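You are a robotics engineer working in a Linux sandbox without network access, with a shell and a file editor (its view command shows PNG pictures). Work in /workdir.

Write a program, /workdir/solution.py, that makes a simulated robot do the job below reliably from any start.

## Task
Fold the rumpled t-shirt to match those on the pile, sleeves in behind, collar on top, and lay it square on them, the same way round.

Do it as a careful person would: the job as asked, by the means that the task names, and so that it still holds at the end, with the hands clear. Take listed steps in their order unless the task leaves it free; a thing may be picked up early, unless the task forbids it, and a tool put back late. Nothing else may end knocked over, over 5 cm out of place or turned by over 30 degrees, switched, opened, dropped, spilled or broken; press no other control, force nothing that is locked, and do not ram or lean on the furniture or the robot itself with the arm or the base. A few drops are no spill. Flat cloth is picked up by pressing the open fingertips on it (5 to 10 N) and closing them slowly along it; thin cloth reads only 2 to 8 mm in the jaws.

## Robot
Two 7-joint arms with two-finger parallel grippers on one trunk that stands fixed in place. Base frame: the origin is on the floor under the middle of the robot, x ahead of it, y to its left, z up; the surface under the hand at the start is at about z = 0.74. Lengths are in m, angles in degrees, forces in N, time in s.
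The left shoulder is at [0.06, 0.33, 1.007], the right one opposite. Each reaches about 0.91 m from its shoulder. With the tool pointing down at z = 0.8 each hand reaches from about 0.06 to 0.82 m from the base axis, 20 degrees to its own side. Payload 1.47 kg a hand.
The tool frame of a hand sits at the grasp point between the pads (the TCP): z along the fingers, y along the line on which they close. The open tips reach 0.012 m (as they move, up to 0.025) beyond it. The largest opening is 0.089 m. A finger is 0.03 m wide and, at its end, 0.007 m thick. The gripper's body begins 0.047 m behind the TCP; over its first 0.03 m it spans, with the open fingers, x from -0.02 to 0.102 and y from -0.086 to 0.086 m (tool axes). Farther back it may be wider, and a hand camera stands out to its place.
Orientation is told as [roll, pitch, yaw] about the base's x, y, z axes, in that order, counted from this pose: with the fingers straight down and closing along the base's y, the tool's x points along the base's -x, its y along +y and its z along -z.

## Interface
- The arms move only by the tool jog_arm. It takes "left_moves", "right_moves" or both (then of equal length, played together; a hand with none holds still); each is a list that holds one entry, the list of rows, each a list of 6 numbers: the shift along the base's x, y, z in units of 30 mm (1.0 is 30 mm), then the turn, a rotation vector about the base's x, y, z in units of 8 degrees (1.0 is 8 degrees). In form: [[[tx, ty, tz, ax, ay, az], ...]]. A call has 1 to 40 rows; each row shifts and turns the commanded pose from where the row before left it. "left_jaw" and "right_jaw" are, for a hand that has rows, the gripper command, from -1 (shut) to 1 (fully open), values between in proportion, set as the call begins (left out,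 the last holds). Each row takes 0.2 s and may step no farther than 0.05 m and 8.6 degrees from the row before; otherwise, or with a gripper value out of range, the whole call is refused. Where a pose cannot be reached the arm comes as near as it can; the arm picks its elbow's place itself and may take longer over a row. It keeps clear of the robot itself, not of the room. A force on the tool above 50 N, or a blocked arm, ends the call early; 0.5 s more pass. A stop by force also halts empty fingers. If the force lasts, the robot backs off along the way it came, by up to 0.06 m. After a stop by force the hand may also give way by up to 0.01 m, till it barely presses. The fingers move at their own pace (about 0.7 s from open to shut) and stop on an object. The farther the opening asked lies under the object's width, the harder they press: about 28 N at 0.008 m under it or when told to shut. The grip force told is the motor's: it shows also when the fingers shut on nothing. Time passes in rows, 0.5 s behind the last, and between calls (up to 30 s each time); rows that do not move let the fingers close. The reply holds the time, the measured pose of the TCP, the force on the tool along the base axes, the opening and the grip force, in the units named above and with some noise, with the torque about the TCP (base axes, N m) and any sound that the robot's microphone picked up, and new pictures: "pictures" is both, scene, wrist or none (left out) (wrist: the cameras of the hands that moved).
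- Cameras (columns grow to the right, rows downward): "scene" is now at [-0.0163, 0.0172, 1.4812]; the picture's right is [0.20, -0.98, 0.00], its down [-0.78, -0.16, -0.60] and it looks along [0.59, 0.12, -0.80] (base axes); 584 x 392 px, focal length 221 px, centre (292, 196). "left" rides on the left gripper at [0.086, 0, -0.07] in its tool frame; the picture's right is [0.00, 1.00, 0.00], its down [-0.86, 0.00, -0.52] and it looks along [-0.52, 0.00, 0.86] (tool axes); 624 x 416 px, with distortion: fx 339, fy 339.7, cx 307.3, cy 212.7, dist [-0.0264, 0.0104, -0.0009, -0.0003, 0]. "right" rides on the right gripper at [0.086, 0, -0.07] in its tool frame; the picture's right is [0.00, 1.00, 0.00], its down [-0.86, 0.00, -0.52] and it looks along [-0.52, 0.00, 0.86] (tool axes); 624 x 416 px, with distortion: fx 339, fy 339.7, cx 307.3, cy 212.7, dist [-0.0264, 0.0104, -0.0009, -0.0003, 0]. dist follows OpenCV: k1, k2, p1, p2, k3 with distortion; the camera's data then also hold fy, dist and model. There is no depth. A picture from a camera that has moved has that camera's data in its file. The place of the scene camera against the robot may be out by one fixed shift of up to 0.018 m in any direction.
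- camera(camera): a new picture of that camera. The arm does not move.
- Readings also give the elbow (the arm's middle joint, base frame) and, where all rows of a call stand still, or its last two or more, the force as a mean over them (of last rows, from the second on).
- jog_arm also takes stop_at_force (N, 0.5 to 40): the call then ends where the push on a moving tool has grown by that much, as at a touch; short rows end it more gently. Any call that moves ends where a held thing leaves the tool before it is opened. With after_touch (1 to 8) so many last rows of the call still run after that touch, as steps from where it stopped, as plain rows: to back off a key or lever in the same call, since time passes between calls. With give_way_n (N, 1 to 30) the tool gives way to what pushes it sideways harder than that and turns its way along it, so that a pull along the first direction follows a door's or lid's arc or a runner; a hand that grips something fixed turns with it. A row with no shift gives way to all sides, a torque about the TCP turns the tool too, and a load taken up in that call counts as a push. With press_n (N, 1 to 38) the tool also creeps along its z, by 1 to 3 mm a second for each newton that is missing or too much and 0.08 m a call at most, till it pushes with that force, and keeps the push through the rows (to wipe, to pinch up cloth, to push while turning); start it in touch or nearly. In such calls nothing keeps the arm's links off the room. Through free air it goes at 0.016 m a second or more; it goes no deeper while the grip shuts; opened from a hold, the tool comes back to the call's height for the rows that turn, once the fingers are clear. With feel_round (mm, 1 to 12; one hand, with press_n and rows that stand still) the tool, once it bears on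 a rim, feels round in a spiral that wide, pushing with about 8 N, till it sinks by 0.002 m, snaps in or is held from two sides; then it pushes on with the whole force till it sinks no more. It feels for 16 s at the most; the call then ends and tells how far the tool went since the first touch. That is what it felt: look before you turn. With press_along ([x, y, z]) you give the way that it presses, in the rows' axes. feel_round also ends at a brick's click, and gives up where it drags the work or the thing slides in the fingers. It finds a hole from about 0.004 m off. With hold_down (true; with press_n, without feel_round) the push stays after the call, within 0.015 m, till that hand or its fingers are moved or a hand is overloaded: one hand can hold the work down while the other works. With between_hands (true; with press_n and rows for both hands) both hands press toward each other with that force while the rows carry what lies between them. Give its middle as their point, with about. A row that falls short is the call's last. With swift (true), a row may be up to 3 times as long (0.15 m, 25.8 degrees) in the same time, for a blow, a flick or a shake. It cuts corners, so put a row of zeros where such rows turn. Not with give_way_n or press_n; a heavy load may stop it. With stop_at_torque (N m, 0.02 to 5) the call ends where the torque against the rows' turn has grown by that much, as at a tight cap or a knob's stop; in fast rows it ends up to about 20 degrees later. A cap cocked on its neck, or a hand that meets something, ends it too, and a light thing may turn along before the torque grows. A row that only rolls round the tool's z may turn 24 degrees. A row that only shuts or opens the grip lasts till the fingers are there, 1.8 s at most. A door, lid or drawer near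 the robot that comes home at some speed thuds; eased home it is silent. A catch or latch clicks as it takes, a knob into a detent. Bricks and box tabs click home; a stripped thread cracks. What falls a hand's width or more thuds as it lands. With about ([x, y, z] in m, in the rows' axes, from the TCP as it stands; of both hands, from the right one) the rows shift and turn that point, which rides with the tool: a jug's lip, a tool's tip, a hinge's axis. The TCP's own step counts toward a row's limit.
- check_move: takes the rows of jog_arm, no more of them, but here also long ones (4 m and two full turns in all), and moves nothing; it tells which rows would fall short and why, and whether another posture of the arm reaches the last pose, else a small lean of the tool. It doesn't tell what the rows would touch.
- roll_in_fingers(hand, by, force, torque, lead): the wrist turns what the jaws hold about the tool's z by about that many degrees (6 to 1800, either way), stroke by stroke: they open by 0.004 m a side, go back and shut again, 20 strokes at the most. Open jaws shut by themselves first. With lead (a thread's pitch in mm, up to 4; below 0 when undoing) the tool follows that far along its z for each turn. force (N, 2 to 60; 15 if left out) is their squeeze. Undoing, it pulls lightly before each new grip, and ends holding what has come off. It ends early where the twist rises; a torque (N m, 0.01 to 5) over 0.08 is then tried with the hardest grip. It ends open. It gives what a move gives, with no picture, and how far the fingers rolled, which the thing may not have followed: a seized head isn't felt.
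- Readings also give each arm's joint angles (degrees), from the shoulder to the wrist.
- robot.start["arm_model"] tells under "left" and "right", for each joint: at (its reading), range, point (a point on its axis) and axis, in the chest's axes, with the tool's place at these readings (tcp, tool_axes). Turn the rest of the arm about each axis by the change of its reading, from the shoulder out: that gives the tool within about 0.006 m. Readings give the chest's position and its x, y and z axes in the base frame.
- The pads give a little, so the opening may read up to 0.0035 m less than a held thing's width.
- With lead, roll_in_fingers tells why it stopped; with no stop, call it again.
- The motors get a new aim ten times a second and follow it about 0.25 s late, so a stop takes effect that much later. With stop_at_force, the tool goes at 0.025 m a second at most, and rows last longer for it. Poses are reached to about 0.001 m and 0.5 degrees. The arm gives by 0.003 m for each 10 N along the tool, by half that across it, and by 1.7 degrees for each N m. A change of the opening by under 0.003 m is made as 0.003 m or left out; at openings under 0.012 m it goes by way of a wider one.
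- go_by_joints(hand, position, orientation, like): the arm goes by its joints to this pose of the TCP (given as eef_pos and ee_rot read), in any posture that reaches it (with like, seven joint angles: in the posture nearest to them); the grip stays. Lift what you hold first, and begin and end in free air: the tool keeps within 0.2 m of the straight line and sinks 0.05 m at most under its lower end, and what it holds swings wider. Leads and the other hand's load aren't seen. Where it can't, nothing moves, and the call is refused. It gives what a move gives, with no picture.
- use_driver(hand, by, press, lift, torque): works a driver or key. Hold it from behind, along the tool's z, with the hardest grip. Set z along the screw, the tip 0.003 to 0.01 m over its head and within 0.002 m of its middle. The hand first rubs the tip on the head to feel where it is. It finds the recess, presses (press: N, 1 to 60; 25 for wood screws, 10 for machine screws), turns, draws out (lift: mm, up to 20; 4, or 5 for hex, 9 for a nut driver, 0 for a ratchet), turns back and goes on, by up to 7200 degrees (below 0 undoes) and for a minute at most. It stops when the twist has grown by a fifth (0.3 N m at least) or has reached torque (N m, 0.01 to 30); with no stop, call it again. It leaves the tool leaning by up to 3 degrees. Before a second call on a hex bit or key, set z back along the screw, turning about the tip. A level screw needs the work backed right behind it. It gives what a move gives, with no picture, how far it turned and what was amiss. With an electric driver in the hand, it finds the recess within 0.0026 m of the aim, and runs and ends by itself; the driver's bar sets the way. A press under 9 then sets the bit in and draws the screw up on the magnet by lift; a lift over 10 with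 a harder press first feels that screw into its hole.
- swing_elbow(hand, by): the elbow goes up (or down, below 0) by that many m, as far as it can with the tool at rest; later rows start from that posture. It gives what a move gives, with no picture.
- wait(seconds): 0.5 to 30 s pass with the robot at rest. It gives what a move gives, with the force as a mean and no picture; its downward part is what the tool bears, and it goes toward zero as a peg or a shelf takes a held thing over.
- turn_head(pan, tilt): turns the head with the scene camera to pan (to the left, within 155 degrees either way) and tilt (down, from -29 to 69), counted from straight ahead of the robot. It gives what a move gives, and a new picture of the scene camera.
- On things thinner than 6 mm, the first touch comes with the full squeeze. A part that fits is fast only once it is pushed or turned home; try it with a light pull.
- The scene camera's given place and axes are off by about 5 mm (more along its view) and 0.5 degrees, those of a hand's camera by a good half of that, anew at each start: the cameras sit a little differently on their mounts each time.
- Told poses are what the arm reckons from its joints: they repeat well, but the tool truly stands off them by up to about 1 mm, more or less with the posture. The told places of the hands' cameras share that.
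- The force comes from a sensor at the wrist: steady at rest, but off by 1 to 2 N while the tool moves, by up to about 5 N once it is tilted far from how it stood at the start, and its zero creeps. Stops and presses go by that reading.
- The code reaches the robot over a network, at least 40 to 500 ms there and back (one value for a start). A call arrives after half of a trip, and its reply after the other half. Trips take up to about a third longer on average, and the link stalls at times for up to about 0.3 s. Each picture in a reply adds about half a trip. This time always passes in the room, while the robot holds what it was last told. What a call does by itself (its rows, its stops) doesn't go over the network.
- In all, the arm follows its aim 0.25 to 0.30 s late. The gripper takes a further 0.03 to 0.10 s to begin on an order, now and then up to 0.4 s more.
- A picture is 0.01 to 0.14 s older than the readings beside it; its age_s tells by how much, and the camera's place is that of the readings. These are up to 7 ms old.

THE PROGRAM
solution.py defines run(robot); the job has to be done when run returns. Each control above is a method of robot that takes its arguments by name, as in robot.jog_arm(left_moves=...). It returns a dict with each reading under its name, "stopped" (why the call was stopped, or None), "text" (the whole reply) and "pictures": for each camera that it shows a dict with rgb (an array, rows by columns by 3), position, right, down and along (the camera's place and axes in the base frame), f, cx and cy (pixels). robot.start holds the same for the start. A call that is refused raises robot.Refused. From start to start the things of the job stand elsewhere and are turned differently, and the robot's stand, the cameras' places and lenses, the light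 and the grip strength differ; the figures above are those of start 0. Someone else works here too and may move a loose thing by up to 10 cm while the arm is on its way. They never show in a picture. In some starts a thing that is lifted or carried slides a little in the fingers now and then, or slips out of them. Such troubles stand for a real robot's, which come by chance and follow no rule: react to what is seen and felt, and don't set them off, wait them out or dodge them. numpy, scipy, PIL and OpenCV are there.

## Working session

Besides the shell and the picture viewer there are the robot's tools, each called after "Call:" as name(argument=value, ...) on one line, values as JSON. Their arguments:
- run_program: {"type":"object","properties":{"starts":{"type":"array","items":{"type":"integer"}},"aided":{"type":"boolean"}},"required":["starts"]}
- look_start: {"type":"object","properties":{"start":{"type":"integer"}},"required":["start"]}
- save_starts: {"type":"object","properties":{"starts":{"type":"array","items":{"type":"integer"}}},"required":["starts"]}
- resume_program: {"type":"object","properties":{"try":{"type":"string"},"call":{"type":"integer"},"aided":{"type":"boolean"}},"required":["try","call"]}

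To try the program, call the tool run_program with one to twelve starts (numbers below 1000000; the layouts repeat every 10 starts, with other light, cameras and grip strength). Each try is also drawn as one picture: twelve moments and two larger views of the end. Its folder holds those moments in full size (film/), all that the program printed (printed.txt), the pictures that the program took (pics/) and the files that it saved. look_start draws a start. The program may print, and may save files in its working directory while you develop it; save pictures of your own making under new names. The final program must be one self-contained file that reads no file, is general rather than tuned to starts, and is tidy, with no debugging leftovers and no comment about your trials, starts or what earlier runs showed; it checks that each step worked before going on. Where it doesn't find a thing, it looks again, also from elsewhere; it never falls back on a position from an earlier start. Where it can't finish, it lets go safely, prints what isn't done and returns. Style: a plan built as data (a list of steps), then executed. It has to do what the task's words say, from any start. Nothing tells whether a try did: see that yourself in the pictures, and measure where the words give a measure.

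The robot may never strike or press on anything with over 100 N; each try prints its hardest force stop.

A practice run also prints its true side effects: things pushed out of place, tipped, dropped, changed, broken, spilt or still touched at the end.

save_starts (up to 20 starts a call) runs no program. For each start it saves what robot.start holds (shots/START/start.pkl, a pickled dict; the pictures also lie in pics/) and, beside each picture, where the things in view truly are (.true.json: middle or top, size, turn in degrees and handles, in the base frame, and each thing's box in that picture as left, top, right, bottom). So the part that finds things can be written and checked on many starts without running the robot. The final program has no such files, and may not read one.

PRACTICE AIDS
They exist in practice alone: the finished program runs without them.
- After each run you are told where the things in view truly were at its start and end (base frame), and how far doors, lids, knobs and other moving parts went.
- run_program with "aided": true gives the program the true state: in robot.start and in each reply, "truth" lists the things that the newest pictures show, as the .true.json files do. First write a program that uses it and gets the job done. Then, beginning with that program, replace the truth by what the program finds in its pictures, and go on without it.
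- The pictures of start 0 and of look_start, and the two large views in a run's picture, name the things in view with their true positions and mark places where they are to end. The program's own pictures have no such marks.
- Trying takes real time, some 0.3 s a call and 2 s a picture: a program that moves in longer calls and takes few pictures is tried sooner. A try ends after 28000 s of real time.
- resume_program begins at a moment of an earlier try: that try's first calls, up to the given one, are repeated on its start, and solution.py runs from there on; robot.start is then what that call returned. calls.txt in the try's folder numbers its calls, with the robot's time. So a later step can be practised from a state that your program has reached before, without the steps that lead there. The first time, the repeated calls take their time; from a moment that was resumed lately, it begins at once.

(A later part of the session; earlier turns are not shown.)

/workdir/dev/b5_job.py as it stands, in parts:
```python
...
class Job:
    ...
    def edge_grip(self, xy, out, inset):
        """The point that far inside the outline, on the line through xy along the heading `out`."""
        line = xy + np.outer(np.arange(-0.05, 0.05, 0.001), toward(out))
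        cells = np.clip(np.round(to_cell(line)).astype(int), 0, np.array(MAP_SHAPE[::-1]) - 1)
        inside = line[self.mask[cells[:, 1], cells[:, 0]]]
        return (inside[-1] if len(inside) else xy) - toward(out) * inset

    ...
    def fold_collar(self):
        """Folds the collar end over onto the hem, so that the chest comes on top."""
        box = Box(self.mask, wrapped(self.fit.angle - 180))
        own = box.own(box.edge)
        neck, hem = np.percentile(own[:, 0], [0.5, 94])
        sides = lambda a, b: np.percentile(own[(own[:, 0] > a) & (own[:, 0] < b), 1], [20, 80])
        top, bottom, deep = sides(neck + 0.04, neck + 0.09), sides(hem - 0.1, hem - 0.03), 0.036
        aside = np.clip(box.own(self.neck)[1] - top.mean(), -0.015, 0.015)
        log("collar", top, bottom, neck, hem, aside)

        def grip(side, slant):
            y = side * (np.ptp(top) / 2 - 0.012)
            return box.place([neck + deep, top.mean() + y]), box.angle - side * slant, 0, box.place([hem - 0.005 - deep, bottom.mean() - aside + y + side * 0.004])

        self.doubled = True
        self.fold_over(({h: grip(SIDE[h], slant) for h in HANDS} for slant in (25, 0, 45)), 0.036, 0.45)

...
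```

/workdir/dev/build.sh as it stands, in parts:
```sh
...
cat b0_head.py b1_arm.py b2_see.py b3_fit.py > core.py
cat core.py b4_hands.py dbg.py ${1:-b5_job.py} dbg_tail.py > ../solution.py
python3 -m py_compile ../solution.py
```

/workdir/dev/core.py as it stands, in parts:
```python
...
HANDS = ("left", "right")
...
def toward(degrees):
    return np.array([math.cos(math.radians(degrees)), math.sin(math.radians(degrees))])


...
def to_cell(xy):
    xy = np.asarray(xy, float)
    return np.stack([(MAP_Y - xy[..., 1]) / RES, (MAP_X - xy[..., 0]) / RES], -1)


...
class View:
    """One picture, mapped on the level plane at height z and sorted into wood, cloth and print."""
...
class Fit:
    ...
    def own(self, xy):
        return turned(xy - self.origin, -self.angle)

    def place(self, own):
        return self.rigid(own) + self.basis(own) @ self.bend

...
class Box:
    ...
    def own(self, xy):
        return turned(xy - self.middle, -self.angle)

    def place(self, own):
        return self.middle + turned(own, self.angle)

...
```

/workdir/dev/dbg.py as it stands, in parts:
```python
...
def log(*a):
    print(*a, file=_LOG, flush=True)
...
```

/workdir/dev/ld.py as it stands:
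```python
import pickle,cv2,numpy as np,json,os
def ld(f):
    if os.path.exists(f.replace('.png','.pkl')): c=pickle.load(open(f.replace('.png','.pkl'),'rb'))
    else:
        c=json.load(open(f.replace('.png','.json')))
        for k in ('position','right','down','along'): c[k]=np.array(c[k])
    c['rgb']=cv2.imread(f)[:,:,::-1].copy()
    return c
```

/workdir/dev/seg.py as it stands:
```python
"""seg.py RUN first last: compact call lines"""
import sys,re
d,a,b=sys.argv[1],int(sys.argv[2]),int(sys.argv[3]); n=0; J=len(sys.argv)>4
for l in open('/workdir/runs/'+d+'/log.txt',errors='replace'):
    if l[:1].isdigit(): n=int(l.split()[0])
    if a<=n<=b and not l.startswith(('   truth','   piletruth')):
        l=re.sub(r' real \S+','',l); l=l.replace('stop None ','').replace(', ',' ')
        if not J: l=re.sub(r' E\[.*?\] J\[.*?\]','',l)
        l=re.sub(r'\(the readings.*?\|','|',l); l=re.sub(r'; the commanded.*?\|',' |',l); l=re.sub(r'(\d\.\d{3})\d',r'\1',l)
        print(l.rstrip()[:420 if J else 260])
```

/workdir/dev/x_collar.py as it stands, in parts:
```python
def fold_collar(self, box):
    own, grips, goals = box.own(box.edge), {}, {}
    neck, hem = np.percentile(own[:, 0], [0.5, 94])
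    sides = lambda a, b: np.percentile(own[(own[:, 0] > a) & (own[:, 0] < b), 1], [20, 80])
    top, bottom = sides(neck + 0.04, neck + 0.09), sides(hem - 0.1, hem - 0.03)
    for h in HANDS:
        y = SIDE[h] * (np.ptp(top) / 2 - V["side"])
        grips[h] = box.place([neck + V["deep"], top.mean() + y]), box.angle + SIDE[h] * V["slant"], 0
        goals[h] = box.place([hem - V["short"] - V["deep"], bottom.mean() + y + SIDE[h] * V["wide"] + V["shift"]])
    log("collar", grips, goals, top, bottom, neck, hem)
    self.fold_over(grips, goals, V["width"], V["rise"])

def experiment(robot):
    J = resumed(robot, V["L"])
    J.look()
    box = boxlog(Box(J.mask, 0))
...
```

View /tmp/m.png

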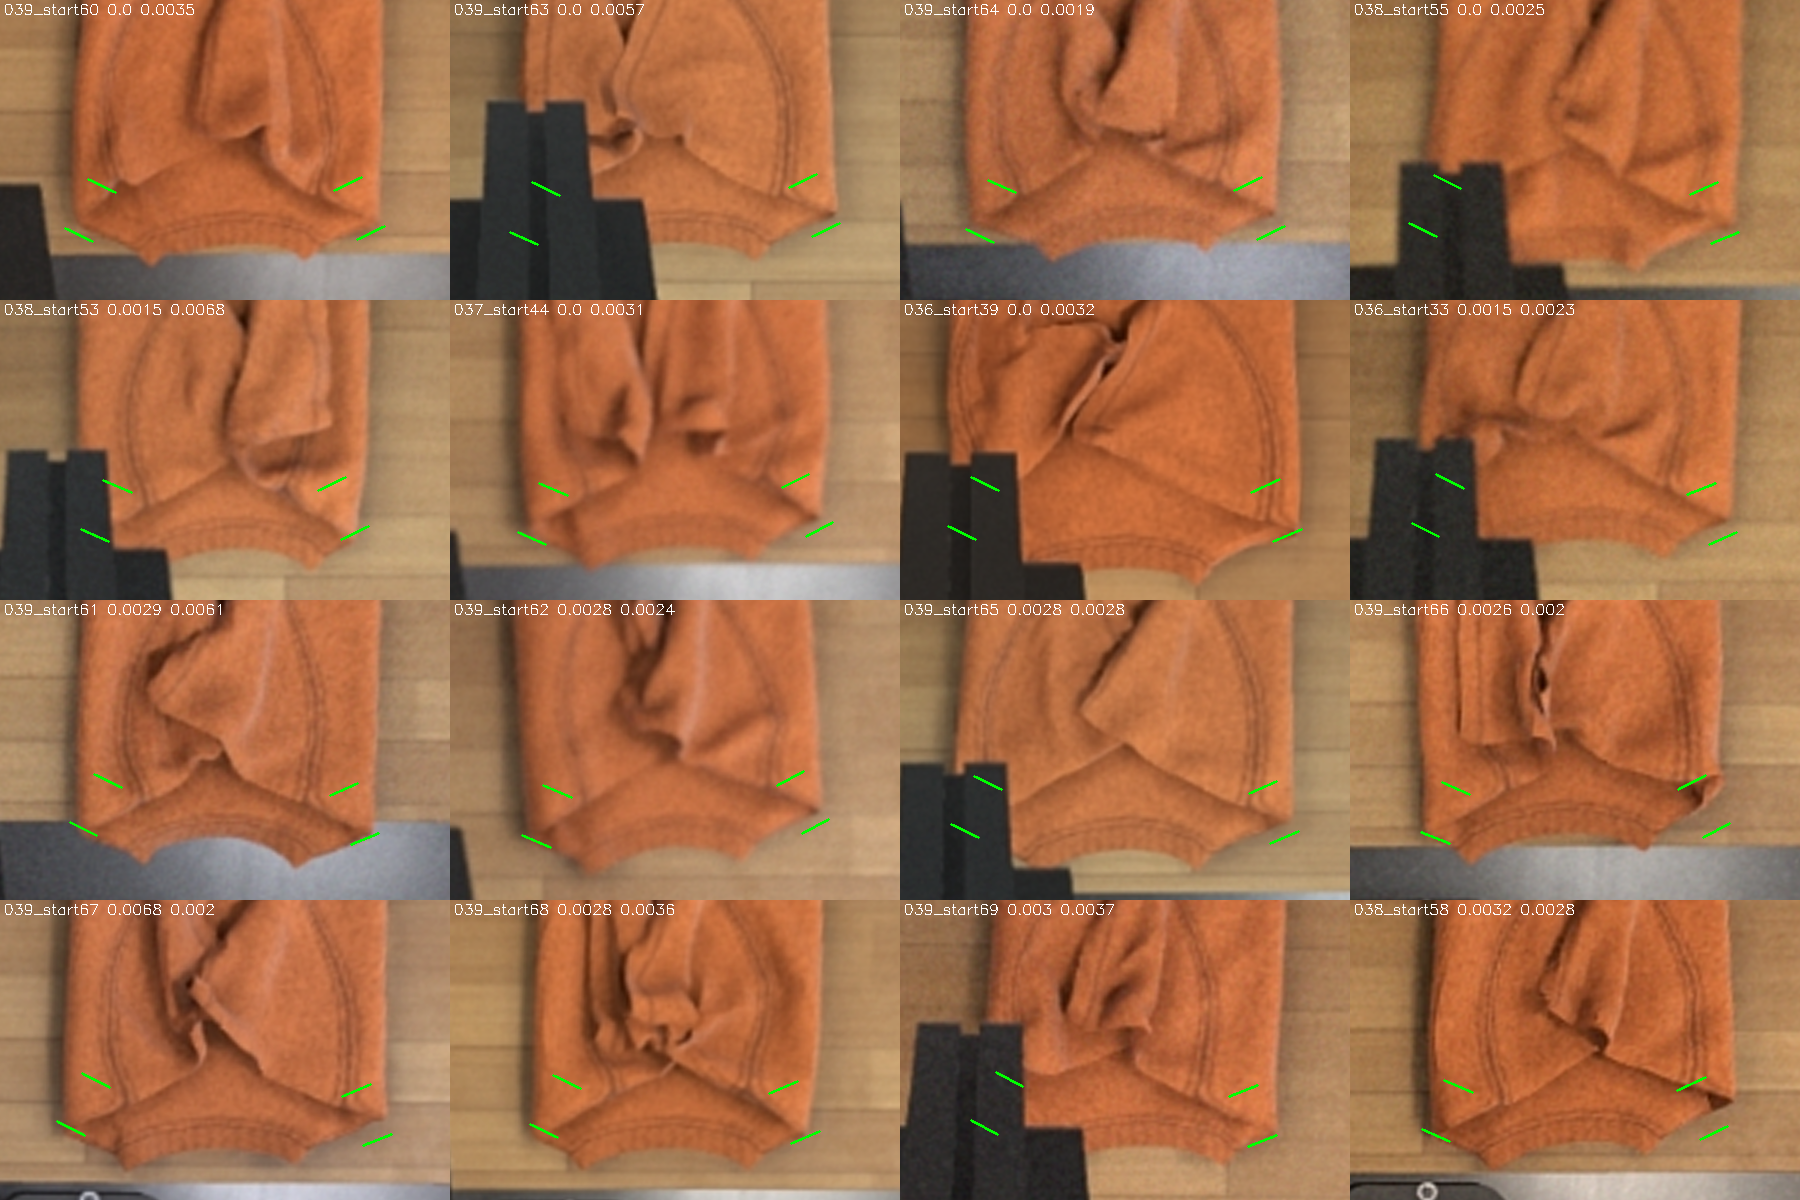

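```bash
cd /workdir/runs && python3 - <<'E'
import glob,re
for d in sorted(glob.glob('03[6-9]_start*')):
    step=None; L=[]; done=False
    for l in open(d+'/log.txt',errors='replace'):
        if l.startswith('STEP'): step=l[5:]
        elif step and step.startswith('fold the collar') and l[:1].isdigit():
            p=re.findall(r'\|[lr] (\[[^\]]*\]) (\[[^\]]*\]) F(\[[^\]]*\]) o(\S+)',l); L.append([(eval(a),eval(b),eval(c),float(o)) for a,b,c,o in p])
            if all(h[3]<0.02 for h in L[-1]) and L[-1][0][0][2]<0.8: break
    if not L: continue
    k=next(i for i,x in enumerate(L) if x[0][0][2]<0.78)
    s=d[9:]
    for h in (0,1):
        s+=' || yaw%5.0f F0 %4.1f'%(L[k][h][1][2],L[k-1][h][2][2])+''.join(' z%.1f F%4.1f'%(x[h][0][2]*1000-740,x[h][2][2]) for x in (L[k],L[-2],L[-1]))+' o%.1f'%(L[-1][h][3]*1000)
    print(s,len(L)-k)
E
```

```text
30 || yaw -116 F0  0.2 z32.3 F 0.5 z28.5 F 3.5 z28.9 F 6.6 o3.5 || yaw  114 F0  0.7 z32.1 F 0.5 z28.4 F 4.2 z28.8 F 6.4 o3.5 3
31 || yaw -133 F0  0.1 z33.1 F 0.2 z28.6 F 4.7 z28.8 F 7.4 o4.0 || yaw  136 F0  0.2 z31.6 F 0.2 z28.0 F 4.8 z28.7 F 5.6 o3.2 3
32 || yaw -116 F0 -0.1 z32.1 F 0.0 z28.2 F 5.4 z29.4 F 5.5 o3.1 || yaw  114 F0 -0.4 z32.6 F-0.1 z27.8 F 4.7 z28.8 F 4.7 o3.5 3
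33 || yaw -117 F0  0.5 z32.2 F 1.5 z27.9 F 4.8 z28.0 F 6.4 o1.5 || yaw  113 F0  0.3 z32.0 F 0.6 z27.6 F 5.3 z28.4 F 5.1 o2.3 4
34 || yaw -116 F0 -0.1 z32.3 F-0.1 z28.9 F 5.2 z29.1 F 6.4 o3.2 || yaw  114 F0  1.0 z32.6 F 1.2 z28.1 F 3.6 z28.2 F 5.7 o4.1 3
35 || yaw -112 F0 -0.2 z32.4 F 0.8 z29.4 F 4.2 z30.7 F 6.5 o3.3 || yaw  118 F0  0.0 z32.1 F 0.9 z28.8 F 3.3 z28.4 F 7.7 o3.9 3
36 || yaw -112 F0  0.0 z32.6 F 0.2 z28.5 F 4.6 z29.2 F 6.0 o2.7 || yaw  117 F0  0.0 z32.8 F 0.0 z27.8 F 4.9 z27.9 F 6.6 o2.7 3
37 || yaw -114 F0 -0.2 z32.3 F 0.0 z27.9 F 5.2 z29.0 F 6.5 o3.5 || yaw  116 F0  0.3 z31.6 F 0.3 z28.3 F 4.9 z28.6 F 6.2 o2.0 3
38 || yaw -115 F0 -0.3 z31.5 F-0.2 z27.6 F 4.0 z28.2 F 5.2 o6.6 || yaw  115 F0 -0.1 z31.4 F-0.1 z28.1 F 4.5 z28.5 F 6.1 o2.3 3
39 || yaw -116 F0  0.6 z31.4 F 1.3 z29.6 F 4.8 z29.0 F 6.0 o0.0 || yaw  114 F0 -0.3 z31.8 F 0.0 z28.2 F 4.9 z29.3 F 6.4 o3.2 3
40 || yaw -115 F0 -0.2 z32.5 F 0.4 z29.0 F 3.9 z29.5 F 5.7 o3.5 || yaw  116 F0  0.1 z32.0 F 0.7 z28.5 F 3.9 z29.1 F 5.2 o3.2 3
41 || yaw -115 F0  0.2 z32.7 F 1.2 z28.8 F 5.3 z29.5 F 5.7 o3.0 || yaw  115 F0  0.7 z32.5 F 0.4 z27.5 F 5.6 z28.6 F 5.8 o3.4 4
42 || yaw -115 F0  0.3 z32.2 F 0.4 z28.3 F 4.2 z28.5 F 6.2 o6.0 || yaw  115 F0  0.8 z30.8 F 0.9 z28.7 F 4.3 z28.8 F 6.2 o3.6 3
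43 || yaw -115 F0 -0.1 z32.3 F 0.0 z27.8 F 4.7 z28.7 F 5.8 o5.3 || yaw  115 F0 -0.1 z31.7 F 0.0 z28.4 F 3.5 z29.0 F 5.2 o3.6 3
44 || yaw -113 F0 -0.2 z32.3 F-0.1 z27.7 F 4.8 z28.4 F 5.5 o0.0 || yaw  117 F0 -0.3 z31.9 F 0.1 z28.3 F 4.9 z28.7 F 6.4 o3.1 3
45 || yaw -117 F0 -0.3 z32.6 F 0.2 z29.2 F 4.9 z29.4 F 6.6 o2.8 || yaw  113 F0 -0.1 z32.3 F 0.2 z27.1 F 3.5 z27.5 F 6.3 o3.5 3
46 || yaw -115 F0 -0.2 z31.0 F 0.5 z28.4 F 4.6 z28.9 F 5.6 o3.2 || yaw  115 F0  0.5 z31.7 F 0.2 z28.3 F 3.9 z28.8 F 5.8 o4.4 3
47 || yaw -114 F0  0.3 z32.8 F 0.0 z28.3 F 5.4 z29.1 F 4.8 o4.5 || yaw  116 F0  0.1 z31.9 F 0.4 z28.2 F 5.2 z28.8 F 6.1 o3.5 3
48 || yaw -119 F0 -0.2 z32.5 F 0.4 z28.8 F 5.3 z28.9 F 5.9 o2.7 || yaw  111 F0 -0.5 z31.9 F 0.0 z27.6 F 5.8 z28.9 F 5.6 o4.0 3
49 || yaw -116 F0 -0.2 z32.2 F-0.3 z27.7 F 5.1 z28.4 F 6.2 o3.2 || yaw  114 F0  0.2 z32.4 F 0.2 z28.4 F 4.9 z29.0 F 5.5 o4.3 3
50 || yaw -114 F0  0.1 z32.0 F 0.1 z28.3 F 5.0 z29.0 F 6.5 o3.2 || yaw  116 F0  0.5 z30.9 F 0.7 z27.8 F 4.3 z27.9 F 7.1 o2.0 3
51 || yaw -117 F0  0.0 z31.6 F 0.4 z28.2 F 4.9 z28.7 F 5.2 o2.8 || yaw  113 F0  0.0 z31.6 F 0.4 z27.7 F 4.1 z28.3 F 6.3 o3.6 3
52 || yaw -116 F0 -0.4 z31.8 F-0.2 z27.9 F 5.9 z28.8 F 5.9 o2.7 || yaw  114 F0  0.0 z32.3 F-0.2 z27.6 F 4.7 z28.7 F 5.0 o4.8 3
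53 || yaw -115 F0 -0.2 z31.9 F 0.8 z28.2 F 4.2 z28.2 F 5.9 o1.5 || yaw  115 F0  0.4 z32.2 F 0.3 z28.2 F 4.0 z29.0 F 5.7 o6.8 3
54 || yaw -113 F0 -0.2 z32.6 F 0.8 z28.4 F 5.6 z29.4 F 6.2 o2.9 || yaw  117 F0  0.2 z31.6 F 0.2 z28.1 F 4.0 z29.0 F 5.9 o6.5 3
55 || yaw -117 F0  0.3 z32.1 F 0.3 z28.5 F 4.4 z27.9 F 5.6 o0.0 || yaw  113 F0  0.7 z32.0 F 0.4 z28.0 F 4.3 z28.3 F 7.3 o2.5 3
56 || yaw -117 F0  0.0 z32.5 F-0.3 z27.3 F 4.5 z28.0 F 5.4 o2.6 || yaw  113 F0 -0.1 z32.2 F 0.0 z27.7 F 4.8 z27.8 F 5.6 o1.9 3
57 || yaw -116 F0  0.8 z31.7 F 0.9 z28.8 F 3.9 z29.2 F 6.0 o3.2 || yaw  114 F0  0.2 z30.8 F 0.5 z27.8 F 4.9 z28.5 F 5.8 o2.3 3
58 || yaw -115 F0  0.5 z31.4 F 0.9 z28.2 F 4.7 z29.0 F 5.5 o3.2 || yaw  115 F0 -0.7 z33.0 F-0.4 z27.6 F 5.5 z28.8 F 6.1 o2.8 3
59 || yaw -118 F0 -0.6 z31.8 F-0.2 z27.7 F 4.4 z28.4 F 6.1 o3.1 || yaw  113 F0  0.2 z31.5 F 0.4 z27.6 F 5.4 z28.7 F 5.2 o4.0 3
60 || yaw -115 F0 -0.1 z31.3 F 0.4 z28.5 F 4.9 z28.6 F 6.4 o0.0 || yaw  115 F0  0.3 z32.3 F 0.4 z28.6 F 4.3 z29.3 F 5.2 o3.5 3
61 || yaw -117 F0  0.3 z32.3 F 0.3 z28.4 F 4.0 z28.7 F 4.9 o2.9 || yaw  113 F0 -0.3 z32.9 F-0.2 z28.2 F 4.7 z29.2 F 5.0 o6.1 3
62 || yaw -112 F0  0.0 z31.5 F 1.2 z30.0 F 4.3 z30.5 F 6.0 o2.8 || yaw  118 F0 -0.1 z32.9 F 0.2 z28.4 F 4.2 z28.5 F 6.0 o2.4 3
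63 || yaw -114 F0 -0.4 z31.6 F 0.6 z28.7 F 4.8 z27.6 F 5.9 o0.0 || yaw  116 F0 -0.4 z32.3 F 0.0 z27.5 F 5.0 z28.6 F 6.0 o5.7 3
64 || yaw -115 F0  0.1 z32.3 F 0.4 z28.7 F 4.5 z28.2 F 6.2 o0.0 || yaw  115 F0  0.4 z31.8 F 0.2 z28.5 F 5.1 z29.4 F 6.8 o1.9 3
65 || yaw -116 F0  0.4 z31.6 F 0.8 z28.4 F 4.7 z29.2 F 6.3 o2.8 || yaw  114 F0  0.1 z31.8 F 0.1 z27.6 F 5.2 z28.7 F 5.6 o2.8 3
66 || yaw -113 F0  0.0 z32.3 F 0.2 z28.2 F 5.6 z29.2 F 6.0 o2.6 || yaw  117 F0  0.5 z31.8 F 0.6 z28.8 F 4.2 z27.7 F 5.8 o2.0 3
67 || yaw -117 F0 -0.3 z31.8 F-0.4 z28.0 F 4.5 z28.7 F 5.5 o6.8 || yaw  -67 F0 -0.2 z30.6 F 0.4 z27.9 F 4.9 z28.5 F 6.0 o2.0 3
68 || yaw -116 F0  0.1 z31.6 F-0.1 z27.6 F 6.2 z28.6 F 5.7 o2.8 || yaw  114 F0  0.3 z32.4 F 0.7 z28.5 F 4.0 z28.7 F 5.9 o3.6 3
69 || yaw -118 F0  0.3 z31.4 F 1.1 z29.0 F 4.0 z29.4 F 5.9 o3.0 || yaw  112 F0 -0.3 z32.0 F 0.4 z28.3 F 5.5 z29.1 F 5.3 o3.7 3
```

```bash
cd /workdir/dev && cat > cold.py <<'E'
import sys,re,glob
from core import *
from ld import ld
R=[]
for d in sys.argv[1:]:
    n=0; k=None; got=False
    for l in open(d+'/log.txt',errors='replace'):
        if l[:1].isdigit():
            n=int(l.split()[0])
            if k and not got:
                o=re.findall(r' o([\d.]+) ',l); p=re.findall(r'\|[lr] (\[[^\]]*\]) (\[[^\]]*\])',l)
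                if all(float(x)<0.02 for x in o) and eval(p[0][0])[2]<0.8:
                    got=True; a,b=[View(ld(d+'/c%03d_%s.png'%(k,h))) for h in HANDS]
                    m=(a.cloth|b.cloth)&~a.wood&~b.wood
                    for h,oo,(xy,r) in zip('lr',o,p):
                        xy=np.array(eval(xy))[:2]; w=toward(eval(r)[2]+90); w=-w*np.sign(w[0])
                        t=np.arange(-0.03,0.05,0.001); c=np.round(to_cell(xy+np.outer(t,w))).astype(int); ins=t[m[c[:,1],c[:,0]]]
                        R.append((h,round(ins[-1]*1000),float(oo)*1000))
        elif l.startswith('STEP fold the collar'): k=n; got=False
for h in 'lr':
    for v in sorted({r[1] for r in R if r[0]==h}): print(h,v,sorted(round(r[2],1) for r in R if r[:2]==(h,v)))
E
python3 cold.py ../runs/03[6-9]_start*
```

```text
l 6 [0.0]
l 8 [1.5, 3.0, 3.2, 4.1]
l 9 [2.6, 3.1]
l 10 [0.0, 0.0, 2.9, 3.9]
l 11 [0.0, 2.8]
l 12 [0.0, 3.0, 6.8]
l 13 [0.0, 0.0]
l 14 [3.3, 3.5, 4.0]
l 15 [2.8, 4.0, 5.9]
l 16 [3.1, 5.1, 5.5]
l 17 [3.2, 4.1]
l 18 [2.6, 3.1, 3.2, 3.5, 3.5, 3.6, 5.3]
l 19 [2.3, 2.7, 2.9]
l 20 [2.4, 4.5, 6.6]
l 21 [1.5, 2.7, 2.8, 2.9, 3.5, 6.8]
l 22 [2.7, 2.8, 3.1]
l 24 [2.8, 3.2, 3.2]
l 25 [6.0]
l 28 [2.8, 3.2]
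r 1 [2.0]
r 5 [2.8, 3.6]
r 6 [2.0, 2.7]
r 7 [2.0, 2.5, 3.2, 3.5]
r 9 [1.9, 2.3, 2.3, 2.8, 3.2]
r 10 [2.4, 2.9, 3.5, 3.5, 3.6]
r 11 [2.0, 3.1]
r 12 [1.9, 3.2, 3.5, 3.6, 5.7]
r 13 [3.2, 3.6]
r 14 [3.4, 3.5, 3.5]
r 15 [2.3, 3.6]
r 16 [3.5, 4.0, 4.1, 6.5]
r 17 [3.6, 3.6, 3.7, 3.9, 4.0, 4.0, 4.8]
r 18 [3.2, 3.6, 6.1, 6.4]
r 19 [3.2, 3.2, 4.3]
r 20 [6.8]
r 21 [4.4]
r 22 [3.6]
r 23 [4.3]
r 24 [4.7]
r 26 [5.7]
```

```bash
cd /workdir/dev && python3 - <<'E'
s=open('b5_job.py').read()
a=s.index("        top, bottom, deep = sides(neck + 0.04")
b=s.index("        self.doubled = True")
s=s[:a]+'''        top, bottom = sides(neck + 0.04, neck + 0.09), sides(hem - 0.1, hem - 0.03)
        aside = np.clip(box.own(self.neck)[1] - top.mean(), -0.015, 0.015)
        log("collar", top, bottom, neck, hem, aside)

        def grip(side, slant):
            corner, closing = box.place([neck + 0.036, top.mean() + side * (np.ptp(top) / 2 - 0.012)]), box.angle - side * slant
            xy = self.edge_grip(corner, closing + 180, 0.018)
            x, y = box.own(xy) - [neck, top.mean()]
            return xy, closing, 0, box.place([hem - 0.005 - x, bottom.mean() - aside + y + side * 0.004])

'''+s[b:]
open('b5_job.py','w').write(s)
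E
grep -E "^(packet|collar|neck|STEP fold the collar)" ../runs/039_start63/log.txt | head -8; python3 seg.py ../runs/039_start67 84 88 | cut -c1-260
```

```text
neck [0.334 0.013] -0.002
neck [0.334 0.013] 0.003
packet [0.574 0.018] [0.475 0.209] angle 1.0 flare -1.1 jut 0.015 print 0.0000 None creases 97
STEP fold the collar end over
collar [-0.1061983   0.10767538] [-0.09699423  0.09927354] -0.251859787465562 0.23923646822821257 -0.0011025705889494966
packet [0.7   0.023] [0.232 0.23 ] angle -0.3 flare -1.7 jut 0.011 print 0.0056 [-0.023 -0.011] creases 13
neck [ 0.317 -0.015] 0.004
neck [ 0.317 -0.015] 0.005
84 jog_arm t 254.9 |l [0.352 0.157 0.768] [0.3 -0.3 -117.2] F[1.2 -0.1 5.5] o0.006 g5.2 |r [0.345 -0.031 0.768] [0.3 0.2 -67.1] F[1.1 0.6 6.0] o0.002 g28.0
85 jog_arm t 256.4 stop stopped in row 4 (left hand): the held thing left the tool |l [0.421 0.159 0.825] [-0.4 0.0 -117.0] F[-0.7 0.4 -0.6] o0.0 g21.4 |r [0.414 -0.04 0.824] [-0.5 0.1 -67.1] F[-0.3 0.0 -0.1] o0.001 g28.1
TROUBLE a move ended early (stopped in row 4 (left hand): the held thing left the tool; the commanded pose is now the measured one)
86 jog_arm t 258.6 |l [0.421 0.159 0.884] [-0.3 0.0 -117.1] F[0.2 0.7 -0.4] o0.034 g0.0 |r [0.414 -0.04 0.883] [-0.3 0.1 -67.1] F[0.0 -0.2 0.0] o0.034 g0.0
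87 jog_arm t 260.1 |l [0.440 0.298 1.010] [-0.1 -0.1 -117.1] F[0.6 0.5 -0.2] o0.034 g0.1 |r [0.441 -0.040 1.009] [-0.3 0.1 -67.1] F[0.5 -0.4 0.1] o0.034 g0.0
88 go_by_joints t 265.2 |l [0.339 0.307 1.299] [0.0 42.2 180.0] F[0.2 0.6 -0.3] o0.034 g0.1 |r [0.441 -0.039 1.010] [-0.3 0.1 -67.1] F[0.2 -0.2 0.4] o0.034 g0.0
```

```bash
cd /workdir/runs && python3 - <<'E'
import glob,re,collections
S=collections.Counter(); ex=[]
for d in sorted(glob.glob('03[6-9]_start*')):
    C=[]; step=''
    for l in open(d+'/log.txt',errors='replace'):
        if l.startswith('STEP'): step=l[5:22]
        if l[:1].isdigit():
            p=re.findall(r'\|[lr] (\[[^\]]*\]) (\[[^\]]*\]) F(\[[^\]]*\]) o(\S+) g(\S+)',l); C.append((l.split()[0],step,[(eval(a),eval(c),float(o),float(g)) for a,b,c,o,g in p]))
    for i in range(1,len(C)-3):
        for h in (0,1):
            a,b,c=C[i-1][2][h],C[i][2][h],C[i+1][2][h]
            if a[2]>0.022 and 0.0014<b[2]<0.02 and b[0][2]<0.82:
                k=next(j for j in range(i+1,min(i+8,len(C))) if C[j][2][h][0][2]>0.775 or j==min(i+8,len(C))-1)
                lost=any(C[j][2][h][2]<0.0003 for j in range(i+1,k+1))
                S[('low' if b[3]<15 else 'full',lost)]+=1
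                if lost or b[3]<15: ex.append((d[9:],C[i][0],C[i][1],'lr'[h],b[2],b[3],'->',c[2],c[3],lost))
print(S)
for e in ex: print(*e)
E
```

```text
Counter({('full', False): 879, ('low', False): 273, ('low', True): 3})
30 14 spread the shirt  r 0.0084 5.2 -> 0.0053 27.7 False
30 29 spread the shirt  l 0.0049 5.5 -> 0.0049 5.2 False
30 29 spread the shirt  r 0.0038 9.1 -> 0.0038 8.3 False
30 72 fold the right si l 0.0038 9.3 -> 0.0035 9.2 False
30 111 draw it onto the  l 0.0063 4.7 -> 0.0024 28.0 False
31 14 spread the shirt  l 0.004 9.4 -> 0.004 8.9 False
31 28 spread the shirt  l 0.0044 8.8 -> 0.004 8.8 False
31 42 lay it face down
 r 0.004 5.5 -> 0.0036 4.7 False
31 83 fold the collar e l 0.004 10.1 -> 0.0036 8.6 False
32 29 spread the shirt  r 0.0043 7.9 -> 0.0039 7.5 False
32 70 fold the right si l 0.0035 9.0 -> 0.0035 9.3 False
32 83 fold the collar e l 0.0031 7.1 -> 0.0023 5.1 False
32 113 draw it onto the  r 0.0082 9.2 -> 0.007 6.5 False
33 15 spread the shirt  l 0.0061 3.9 -> 0.0061 3.4 False
33 15 spread the shirt  r 0.0065 13.1 -> 0.0049 27.7 False
33 46 lay it face down
 l 0.0034 9.6 -> 0.0034 10.1 False
33 112 draw it onto the  l 0.0072 13.9 -> 0.0072 13.5 False
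34 29 spread the shirt  l 0.0049 7.3 -> 0.0049 6.7 False
34 57 fold the left sid l 0.0041 8.4 -> 0.0041 8.2 False
35 15 spread the shirt  r 0.0063 9.3 -> 0.006 8.6 False
35 75 fold the right si l 0.0039 5.1 -> 0.0039 5.4 False
36 14 spread the shirt  l 0.004 8.3 -> 0.0035 8.0 False
36 44 lay it face down
 l 0.0047 8.5 -> 0.0045 7.6 False
36 73 fold the right si l 0.0025 4.3 -> 0.0025 4.0 False
36 73 fold the right si r 0.0045 7.5 -> 0.004 7.5 False
36 86 fold the collar e l 0.0027 7.4 -> 0.0027 6.4 False
36 116 draw it onto the  r 0.006 14.6 -> 0.0047 28.0 False
37 15 spread the shirt  l 0.0043 6.1 -> 0.0043 6.4 False
37 15 spread the shirt  r 0.0074 8.1 -> 0.0066 6.6 False
37 30 spread the shirt  r 0.0039 6.6 -> 0.0035 6.7 False
38 74 fold the right si l 0.0043 8.5 -> 0.0043 7.3 False
38 87 fold the collar e l 0.0066 4.0 -> 0.0039 27.4 False
39 30 spread the shirt  r 0.0045 8.6 -> 0.004 8.0 False
39 123 spread the shirt  r 0.0045 7.4 -> 0.0032 4.6 False
39 138 spread the shirt  r 0.0024 5.4 -> 0.0024 4.8 False
39 162 spread the shirt  r 0.0061 3.1 -> 0.004 27.7 False
40 14 spread the shirt  l 0.0045 8.7 -> 0.0038 8.6 False
40 29 spread the shirt  r 0.0038 9.5 -> 0.0038 9.2 False
40 57 lay it face down
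 l 0.0035 8.9 -> 0.0035 8.4 False
40 57 lay it face down
 r 0.0029 5.6 -> 0.0029 5.0 False
40 72 spread the shirt  r 0.0064 12.8 -> 0.0051 27.8 False
40 86 spread the shirt  l 0.0064 6.7 -> 0.0051 3.0 False
40 117 spread the shirt  l 0.0061 14.9 -> 0.0048 27.8 False
40 196 spread the shirt  r 0.0061 3.5 -> 0.0032 27.7 False
40 224 spread the shirt  l 0.0048 4.6 -> 0.0045 2.8 False
40 224 spread the shirt  r 0.0048 6.5 -> 0.0048 5.9 False
40 266 lay it face down
 l 0.0026 7.0 -> 0.0026 6.5 False
40 266 lay it face down
 r 0.0035 10.4 -> 0.0035 9.7 False
40 281 spread the shirt  r 0.0061 4.1 -> 0.0035 28.1 False
40 335 fold the right si l 0.0032 8.8 -> 0.0032 8.0 False
40 347 fold the collar e l 0.0035 9.8 -> 0.0032 9.3 False
42 44 lay it face down
 l 0.0039 8.2 -> 0.0036 6.9 False
42 44 lay it face down
 r 0.0036 5.4 -> 0.0031 4.5 False
42 97 fold the collar e l 0.006 4.5 -> 0.0 22.8 True
42 226 spread the shirt  l 0.0057 5.2 -> 0.0031 27.7 False
42 280 fold the collar e r 0.0047 3.8 -> 0.0031 27.9 False
43 30 spread the shirt  l 0.0048 6.7 -> 0.0045 5.3 False
43 72 fold the right si l 0.0045 9.5 -> 0.0039 9.3 False
43 84 fold the collar e l 0.0053 4.2 -> 0.0025 27.5 False
43 141 spread the shirt  l 0.0048 6.7 -> 0.0045 5.4 False
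44 14 spread the shirt  l 0.0039 6.9 -> 0.0036 5.8 False
44 42 lay it face down
 l 0.0031 9.8 -> 0.0028 9.3 False
44 74 fold the right si l 0.0045 7.9 -> 0.0045 7.1 False
44 104 spread the shirt  r 0.0048 6.2 -> 0.0048 5.8 False
44 118 spread the shirt  r 0.0059 11.8 -> 0.0045 28.5 False
44 150 spread the shirt  r 0.0056 4.4 -> 0.0056 3.6 False
44 164 lay it face down
 l 0.0039 6.4 -> 0.0036 5.8 False
44 164 lay it face down
 r 0.0036 10.4 -> 0.0036 10.1 False
44 180 spread the shirt  r 0.0045 8.6 -> 0.0039 8.0 False
44 194 spread the shirt  l 0.0059 3.7 -> 0.0036 27.9 False
44 208 lay it face down
 l 0.0031 4.5 -> 0.0031 3.6 False
44 238 spread the shirt  l 0.0036 10.1 -> 0.0036 10.1 False
45 30 spread the shirt  r 0.0046 6.6 -> 0.0038 6.3 False
45 98 spread the shirt  l 0.0059 11.3 -> 0.0049 22.6 False
45 113 spread the shirt  r 0.0066 8.2 -> 0.0059 5.8 False
45 144 spread the shirt  l 0.0032 8.2 -> 0.0028 6.8 False
45 160 spread the shirt  l 0.0035 5.4 -> 0.0035 3.9 False
45 175 spread the shirt  l 0.0056 4.4 -> 0.0053 3.1 False
45 175 spread the shirt  r 0.0038 5.1 -> 0.0035 4.2 False
45 193 spread the shirt  l 0.0038 7.3 -> 0.0035 6.0 False
45 208 spread the shirt  l 0.0059 14.2 -> 0.0056 14.0 False
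45 252 spread the shirt  r 0.0046 14.1 -> 0.0038 13.6 False
45 267 spread the shirt  l 0.0063 8.5 -> 0.0035 23.1 False
45 267 spread the shirt  r 0.0049 6.9 -> 0.0046 5.8 False
45 311 spread the shirt  l 0.0059 10.0 -> 0.0049 23.0 False
45 326 spread the shirt  l 0.0066 14.5 -> 0.0049 23.0 False
45 386 spread the shirt  l 0.0063 3.9 -> 0.0038 22.6 False
45 401 spread the shirt  r 0.0032 4.4 -> 0.0028 2.5 False
46 44 lay it face down
 l 0.0044 4.6 -> 0.0036 4.0 False
46 44 lay it face down
 r 0.0036 5.4 -> 0.0036 5.2 False
46 58 fold the left sid r 0.0051 14.1 -> 0.0051 14.1 False
46 70 fold the right si l 0.0036 6.4 -> 0.0036 5.5 False
46 83 fold the collar e l 0.0032 7.7 -> 0.0029 6.6 False
46 83 fold the collar e r 0.0044 12.7 -> 0.004 21.0 False
46 96 spread the shirt  l 0.0068 5.7 -> 0.0055 3.7 False
46 112 spread the shirt  l 0.0047 14.8 -> 0.0047 14.7 False
46 127 spread the shirt  l 0.0051 4.4 -> 0.0047 4.1 False
46 182 spread the shirt  l 0.0036 7.8 -> 0.0036 7.2 False
46 212 lay it face down
 r 0.0044 6.4 -> 0.0036 4.0 False
46 241 spread the shirt  l 0.0076 13.3 -> 0.0068 11.9 False
46 256 spread the shirt  l 0.0044 4.8 -> 0.004 4.3 False
46 300 spread the shirt  l 0.0061 12.2 -> 0.0051 21.4 False
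46 300 spread the shirt  r 0.0072 12.8 -> 0.0065 11.0 False
46 330 spread the shirt  l 0.0068 14.4 -> 0.0051 20.7 False
47 30 spread the shirt  r 0.0024 12.8 -> 0.0024 13.3 False
47 84 fold the collar e l 0.0045 9.5 -> 0.0029 4.6 False
47 112 spread the shirt  r 0.0061 4.3 -> 0.0035 27.7 False
47 127 spread the shirt  r 0.0032 12.9 -> 0.0032 12.0 False
47 186 fold the left sid r 0.0048 8.7 -> 0.0048 8.5 False
47 211 fold the collar e l 0.0051 4.6 -> 0.0032 27.8 False
47 224 spread the shirt  r 0.0032 7.5 -> 0.0032 7.2 False
47 254 spread the shirt  r 0.004 8.4 -> 0.0035 7.6 False
47 278 spread the shirt  l 0.0045 7.4 -> 0.0045 6.8 False
47 322 fold the left sid r 0.0048 7.8 -> 0.0048 7.9 False
47 334 fold the right si l 0.0045 6.9 -> 0.004 5.9 False
47 422 spread the shirt  r 0.0067 9.4 -> 0.0061 7.6 False
48 31 spread the shirt  r 0.0048 5.1 -> 0.004 3.3 False
48 101 lay it face down
 r 0.004 9.6 -> 0.0036 7.5 False
48 127 fold the right si l 0.0036 6.2 -> 0.0027 5.4 False
48 127 fold the right si r 0.0027 5.3 -> 0.0027 4.8 False
48 140 fold the collar e l 0.0027 5.8 -> 0.0027 6.6 False
48 166 draw it onto the  r 0.0068 3.7 -> 0.0036 27.8 False
48 254 spread the shirt  r 0.0064 4.3 -> 0.0032 28.0 False
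48 283 fold the left sid l 0.0032 7.8 -> 0.0027 7.3 False
48 308 fold the collar e l 0.0024 5.2 -> 0.002 4.2 False
48 308 fold the collar e r 0.0064 5.1 -> 0.0036 27.9 False
49 45 lay it face down
 l 0.0041 8.0 -> 0.0036 8.0 False
49 45 lay it face down
 r 0.0041 8.1 -> 0.0036 7.9 False
49 143 spread the shirt  r 0.006 11.0 -> 0.0041 27.8 False
49 173 lay it face down
 r 0.0036 4.7 -> 0.0032 3.5 False
49 200 fold the right si l 0.0041 8.1 -> 0.0041 8.2 False
49 200 fold the right si r 0.0032 6.9 -> 0.0028 6.5 False
49 225 spread the shirt  l 0.0064 4.5 -> 0.0032 27.1 False
49 225 spread the shirt  r 0.0069 7.4 -> 0.006 4.2 False
49 241 spread the shirt  l 0.0052 3.6 -> 0.0036 27.5 False
49 271 spread the shirt  l 0.0036 5.6 -> 0.0036 4.9 False
49 319 spread the shirt  r 0.0036 9.0 -> 0.0032 7.9 False
49 358 spread the shirt  l 0.0064 12.6 -> 0.006 11.2 False
49 373 spread the shirt  l 0.0041 9.7 -> 0.0036 9.3 False
49 403 spread the shirt  l 0.0041 8.9 -> 0.0041 9.0 False
49 403 spread the shirt  r 0.006 13.2 -> 0.0048 27.4 False
50 69 fold the right si l 0.0036 6.5 -> 0.0036 5.6 False
50 94 lay the shirt fla r 0.0064 3.9 -> 0.0032 27.7 False
50 133 lay the shirt fla r 0.0052 3.1 -> 0.0036 27.7 False
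50 200 lay the shirt fla l 0.0036 9.3 -> 0.0032 7.9 False
50 266 fold the collar e l 0.0023 7.8 -> 0.002 6.9 False
51 28 lay the shirt fla r 0.0036 9.4 -> 0.0036 9.3 False
51 80 fold the collar e l 0.0028 9.4 -> 0.0024 8.8 False
51 147 lay the shirt fla l 0.0052 3.4 -> 0.0048 2.6 False
51 162 lay the shirt fla l 0.0032 9.1 -> 0.0032 8.4 False
51 176 lay the shirt fla l 0.0032 10.4 -> 0.0028 9.8 False
51 176 lay the shirt fla r 0.0036 6.6 -> 0.0032 4.5 False
51 190 lay the shirt fla r 0.0048 7.4 -> 0.0044 6.2 False
51 204 lay the shirt fla l 0.0024 5.0 -> 0.0024 5.8 False
51 204 lay the shirt fla r 0.004 6.8 -> 0.0036 6.4 False
51 218 fold the left sid l 0.0036 6.1 -> 0.0036 6.1 False
51 265 draw it onto the  r 0.0064 13.9 -> 0.0052 27.6 False
52 13 lay the shirt fla l 0.0044 9.8 -> 0.0044 9.1 False
52 69 fold the right si l 0.0036 8.9 -> 0.0036 8.9 False
52 85 lay the shirt fla l 0.0032 7.9 -> 0.0027 7.0 False
52 85 lay the shirt fla r 0.0068 11.4 -> 0.0064 10.5 False
52 145 lay the shirt fla r 0.0027 8.6 -> 0.0027 8.4 False
52 159 lay the shirt fla l 0.0044 9.3 -> 0.004 8.6 False
52 213 fold the collar e l 0.0027 4.7 -> 0.0024 3.8 False
52 239 draw it onto the  l 0.006 11.5 -> 0.0052 28.0 False
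53 16 lay the shirt fla l 0.004 7.3 -> 0.004 7.1 False
53 16 lay the shirt fla r 0.0061 11.5 -> 0.0047 27.8 False
53 31 lay the shirt fla r 0.004 7.1 -> 0.004 6.5 False
53 47 lay the shirt fla r 0.0032 8.2 -> 0.0032 7.8 False
53 106 lay the shirt fla r 0.0044 7.6 -> 0.004 6.9 False
53 120 lay the shirt fla r 0.0051 3.8 -> 0.0047 2.8 False
53 135 lay the shirt fla r 0.0029 7.2 -> 0.0029 7.4 False
53 162 fold the right si l 0.0036 10.0 -> 0.0036 9.6 False
53 162 fold the right si r 0.0036 10.1 -> 0.0032 9.6 False
53 174 fold the collar e r 0.0068 5.8 -> 0.004 28.0 False
54 28 lay the shirt fla r 0.0036 9.2 -> 0.0032 8.3 False
54 42 lay the shirt fla l 0.0029 12.1 -> 0.0025 10.4 False
54 80 fold the collar e l 0.0029 14.1 -> 0.0029 13.3 False
54 80 fold the collar e r 0.0065 6.6 -> 0.0058 3.5 False
54 103 lay the shirt fla r 0.0065 13.7 -> 0.0061 12.2 False
54 170 lay the shirt fla r 0.0058 4.2 -> 0.0036 28.0 False
54 184 lay the shirt fla l 0.004 9.5 -> 0.0036 9.2 False
54 212 lay the shirt fla l 0.004 10.0 -> 0.004 9.4 False
54 263 lay the shirt fla l 0.004 10.7 -> 0.0036 9.1 False
54 305 lay the shirt fla l 0.0065 14.1 -> 0.0061 12.2 False
54 305 lay the shirt fla r 0.0029 14.5 -> 0.0025 14.0 False
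54 333 fold the left sid r 0.0036 7.8 -> 0.0036 7.7 False
54 380 draw it onto the  l 0.0068 13.3 -> 0.0068 13.4 False
55 101 lay the shirt fla l 0.0064 11.0 -> 0.0059 9.5 False
55 130 fold the left sid r 0.0031 6.2 -> 0.0031 6.8 False
55 211 lay the shirt fla l 0.0056 2.9 -> 0.0025 22.5 False
55 226 lay the shirt fla l 0.0048 5.4 -> 0.0045 5.3 False
55 241 lay the shirt fla l 0.0048 14.2 -> 0.0045 13.0 False
55 324 fold the collar e l 0.0031 6.5 -> 0.0031 5.7 False
55 348 draw it onto the  l 0.0056 13.7 -> 0.0053 14.2 False
56 66 fold the left sid r 0.0032 5.4 -> 0.0029 4.5 False
56 172 lay the shirt fla l 0.0061 6.8 -> 0.0058 5.0 False
56 187 lay the shirt fla r 0.0051 5.5 -> 0.0048 3.3 False
56 202 lay the shirt fla l 0.0067 5.6 -> 0.0058 2.5 False
56 217 lay the shirt fla r 0.0058 5.0 -> 0.0048 2.6 False
56 259 lay the shirt fla r 0.0038 10.4 -> 0.0038 10.2 False
56 289 lay the shirt fla r 0.0035 9.4 -> 0.0032 7.7 False
56 303 lay the shirt fla l 0.0035 7.9 -> 0.0035 7.4 False
56 318 lay the shirt fla l 0.0035 6.6 -> 0.0032 4.8 False
56 371 fold the collar e l 0.0035 7.6 -> 0.0032 7.0 False
57 33 lay the shirt fla l 0.0049 3.8 -> 0.0049 3.0 False
57 33 lay the shirt fla r 0.0125 1.4 -> 0.0041 2.8 False
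57 111 lay the shirt fla l 0.0049 4.9 -> 0.0043 4.0 False
57 126 lay the shirt fla l 0.0029 6.3 -> 0.0029 6.3 False
57 126 lay the shirt fla r 0.0041 9.7 -> 0.0035 8.5 False
57 152 fold the right si l 0.0035 7.0 -> 0.0035 6.9 False
57 165 fold the collar e l 0.0032 8.8 -> 0.0035 10.5 False
57 226 lay the shirt fla l 0.0064 6.8 -> 0.0061 6.3 False
57 253 lay the shirt fla l 0.0023 6.9 -> 0.002 6.2 False
57 253 lay the shirt fla r 0.0075 9.1 -> 0.0064 6.2 False
57 268 lay the shirt fla r 0.0067 7.1 -> 0.0064 5.0 False
57 391 lay the shirt fla l 0.0032 9.2 -> 0.0032 9.4 False
57 430 fold the collar e l 0.0055 3.9 -> 0.0032 28.0 False
58 32 lay the shirt fla r 0.0048 4.2 -> 0.0044 3.3 False
58 47 lay the shirt fla r 0.0036 6.0 -> 0.0028 4.2 False
58 73 fold the right si l 0.0036 8.3 -> 0.0036 7.2 False
58 134 lay the shirt fla l 0.0036 8.9 -> 0.0036 7.9 False
58 134 lay the shirt fla r 0.004 6.5 -> 0.004 6.4 False
58 149 lay the shirt fla r 0.0032 7.0 -> 0.0028 6.0 False
58 188 fold the collar e l 0.0032 9.3 -> 0.0032 9.7 False
59 15 lay the shirt fla l 0.0059 3.1 -> 0.0056 3.0 False
59 59 fold the left sid r 0.0025 9.1 -> 0.0025 8.5 False
59 85 lay the shirt fla l 0.004 8.6 -> 0.0037 7.4 False
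59 181 lay the shirt fla r 0.0047 7.2 -> 0.0043 6.2 False
59 234 lay the shirt fla l 0.0059 6.7 -> 0.0047 28.3 False
59 249 lay the shirt fla l 0.0059 6.0 -> 0.0059 5.5 False
59 264 lay the shirt fla l 0.0068 3.8 -> 0.0037 27.8 False
59 279 lay the shirt fla r 0.004 10.5 -> 0.004 9.5 False
59 294 lay the shirt fla l 0.0028 7.8 -> 0.0025 6.2 False
59 308 fold the left sid r 0.0031 8.2 -> 0.0028 8.0 False
59 333 lay the shirt fla r 0.0059 2.8 -> 0.0037 27.9 False
59 360 lay the shirt fla l 0.0059 8.2 -> 0.0043 28.3 False
59 421 lay the shirt fla l 0.0056 3.3 -> 0.0053 2.9 False
59 421 lay the shirt fla r 0.004 5.2 -> 0.004 4.5 False
59 450 fold the left sid r 0.004 7.2 -> 0.004 6.7 False
59 475 fold the collar e l 0.0059 3.1 -> 0.0 19.6 True
60 57 fold the left sid r 0.0043 8.4 -> 0.0041 7.6 False
61 109 fold the collar e l 0.0029 4.8 -> 0.0029 4.1 False
61 109 fold the collar e r 0.0061 2.9 -> 0.0035 27.6 False
62 13 lay the shirt fla l 0.0053 3.2 -> 0.0038 27.7 False
62 44 lay the shirt fla r 0.0032 7.7 -> 0.0032 7.6 False
62 83 fold the collar e l 0.0028 11.8 -> 0.0028 11.9 False
62 109 draw it onto the  r 0.0059 14.1 -> 0.0053 27.6 False
63 30 lay the shirt fla r 0.0027 12.2 -> 0.0027 12.9 False
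63 45 lay the shirt fla l 0.0035 10.8 -> 0.0032 10.5 False
63 45 lay the shirt fla r 0.0041 7.6 -> 0.0041 6.5 False
63 72 fold the right si l 0.0035 7.9 -> 0.0035 7.4 False
63 84 fold the collar e r 0.0057 4.6 -> 0.0057 5.0 False
63 89 fold the collar e l 0.0024 14.7 -> 0.0019 13.2 False
63 122 lay the shirt fla r 0.0051 7.5 -> 0.0049 6.7 False
63 176 fold the collar e r 0.0057 3.7 -> 0.0035 27.6 False
64 29 lay the shirt fla r 0.0041 11.6 -> 0.0035 27.1 False
64 110 draw it onto the  l 0.0084 8.6 -> 0.0089 9.1 False
65 30 lay the shirt fla r 0.0044 5.8 -> 0.0039 5.3 False
65 59 fold the left sid r 0.0032 9.0 -> 0.0032 8.9 False
66 70 fold the right si l 0.0036 9.9 -> 0.0033 9.1 False
66 83 fold the collar e l 0.0026 10.5 -> 0.0023 9.9 False
67 15 lay the shirt fla r 0.006 8.1 -> 0.006 7.6 False
67 59 fold the left sid l 0.0028 11.2 -> 0.0028 11.2 False
67 71 fold the right si l 0.0036 9.3 -> 0.0032 9.1 False
67 84 fold the collar e l 0.0068 5.2 -> 0.0 21.4 True
67 97 fold the collar e l 0.0068 3.0 -> 0.0028 27.4 False
68 31 lay the shirt fla r 0.0043 7.7 -> 0.0041 6.4 False
68 46 lay the shirt fla l 0.0036 8.1 -> 0.0036 7.2 False
68 46 lay the shirt fla r 0.0032 7.9 -> 0.0032 8.3 False
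68 85 fold the collar e l 0.0028 6.5 -> 0.0028 5.6 False
69 45 lay the shirt fla l 0.0037 6.9 -> 0.0037 6.1 False
69 45 lay the shirt fla r 0.0044 8.3 -> 0.0041 7.2 False
69 72 fold the right si l 0.0059 8.3 -> 0.0048 21.3 False
69 72 fold the right si r 0.0044 13.9 -> 0.0044 13.5 False
69 118 draw it onto the  r 0.0067 14.3 -> 0.0063 13.9 False
```

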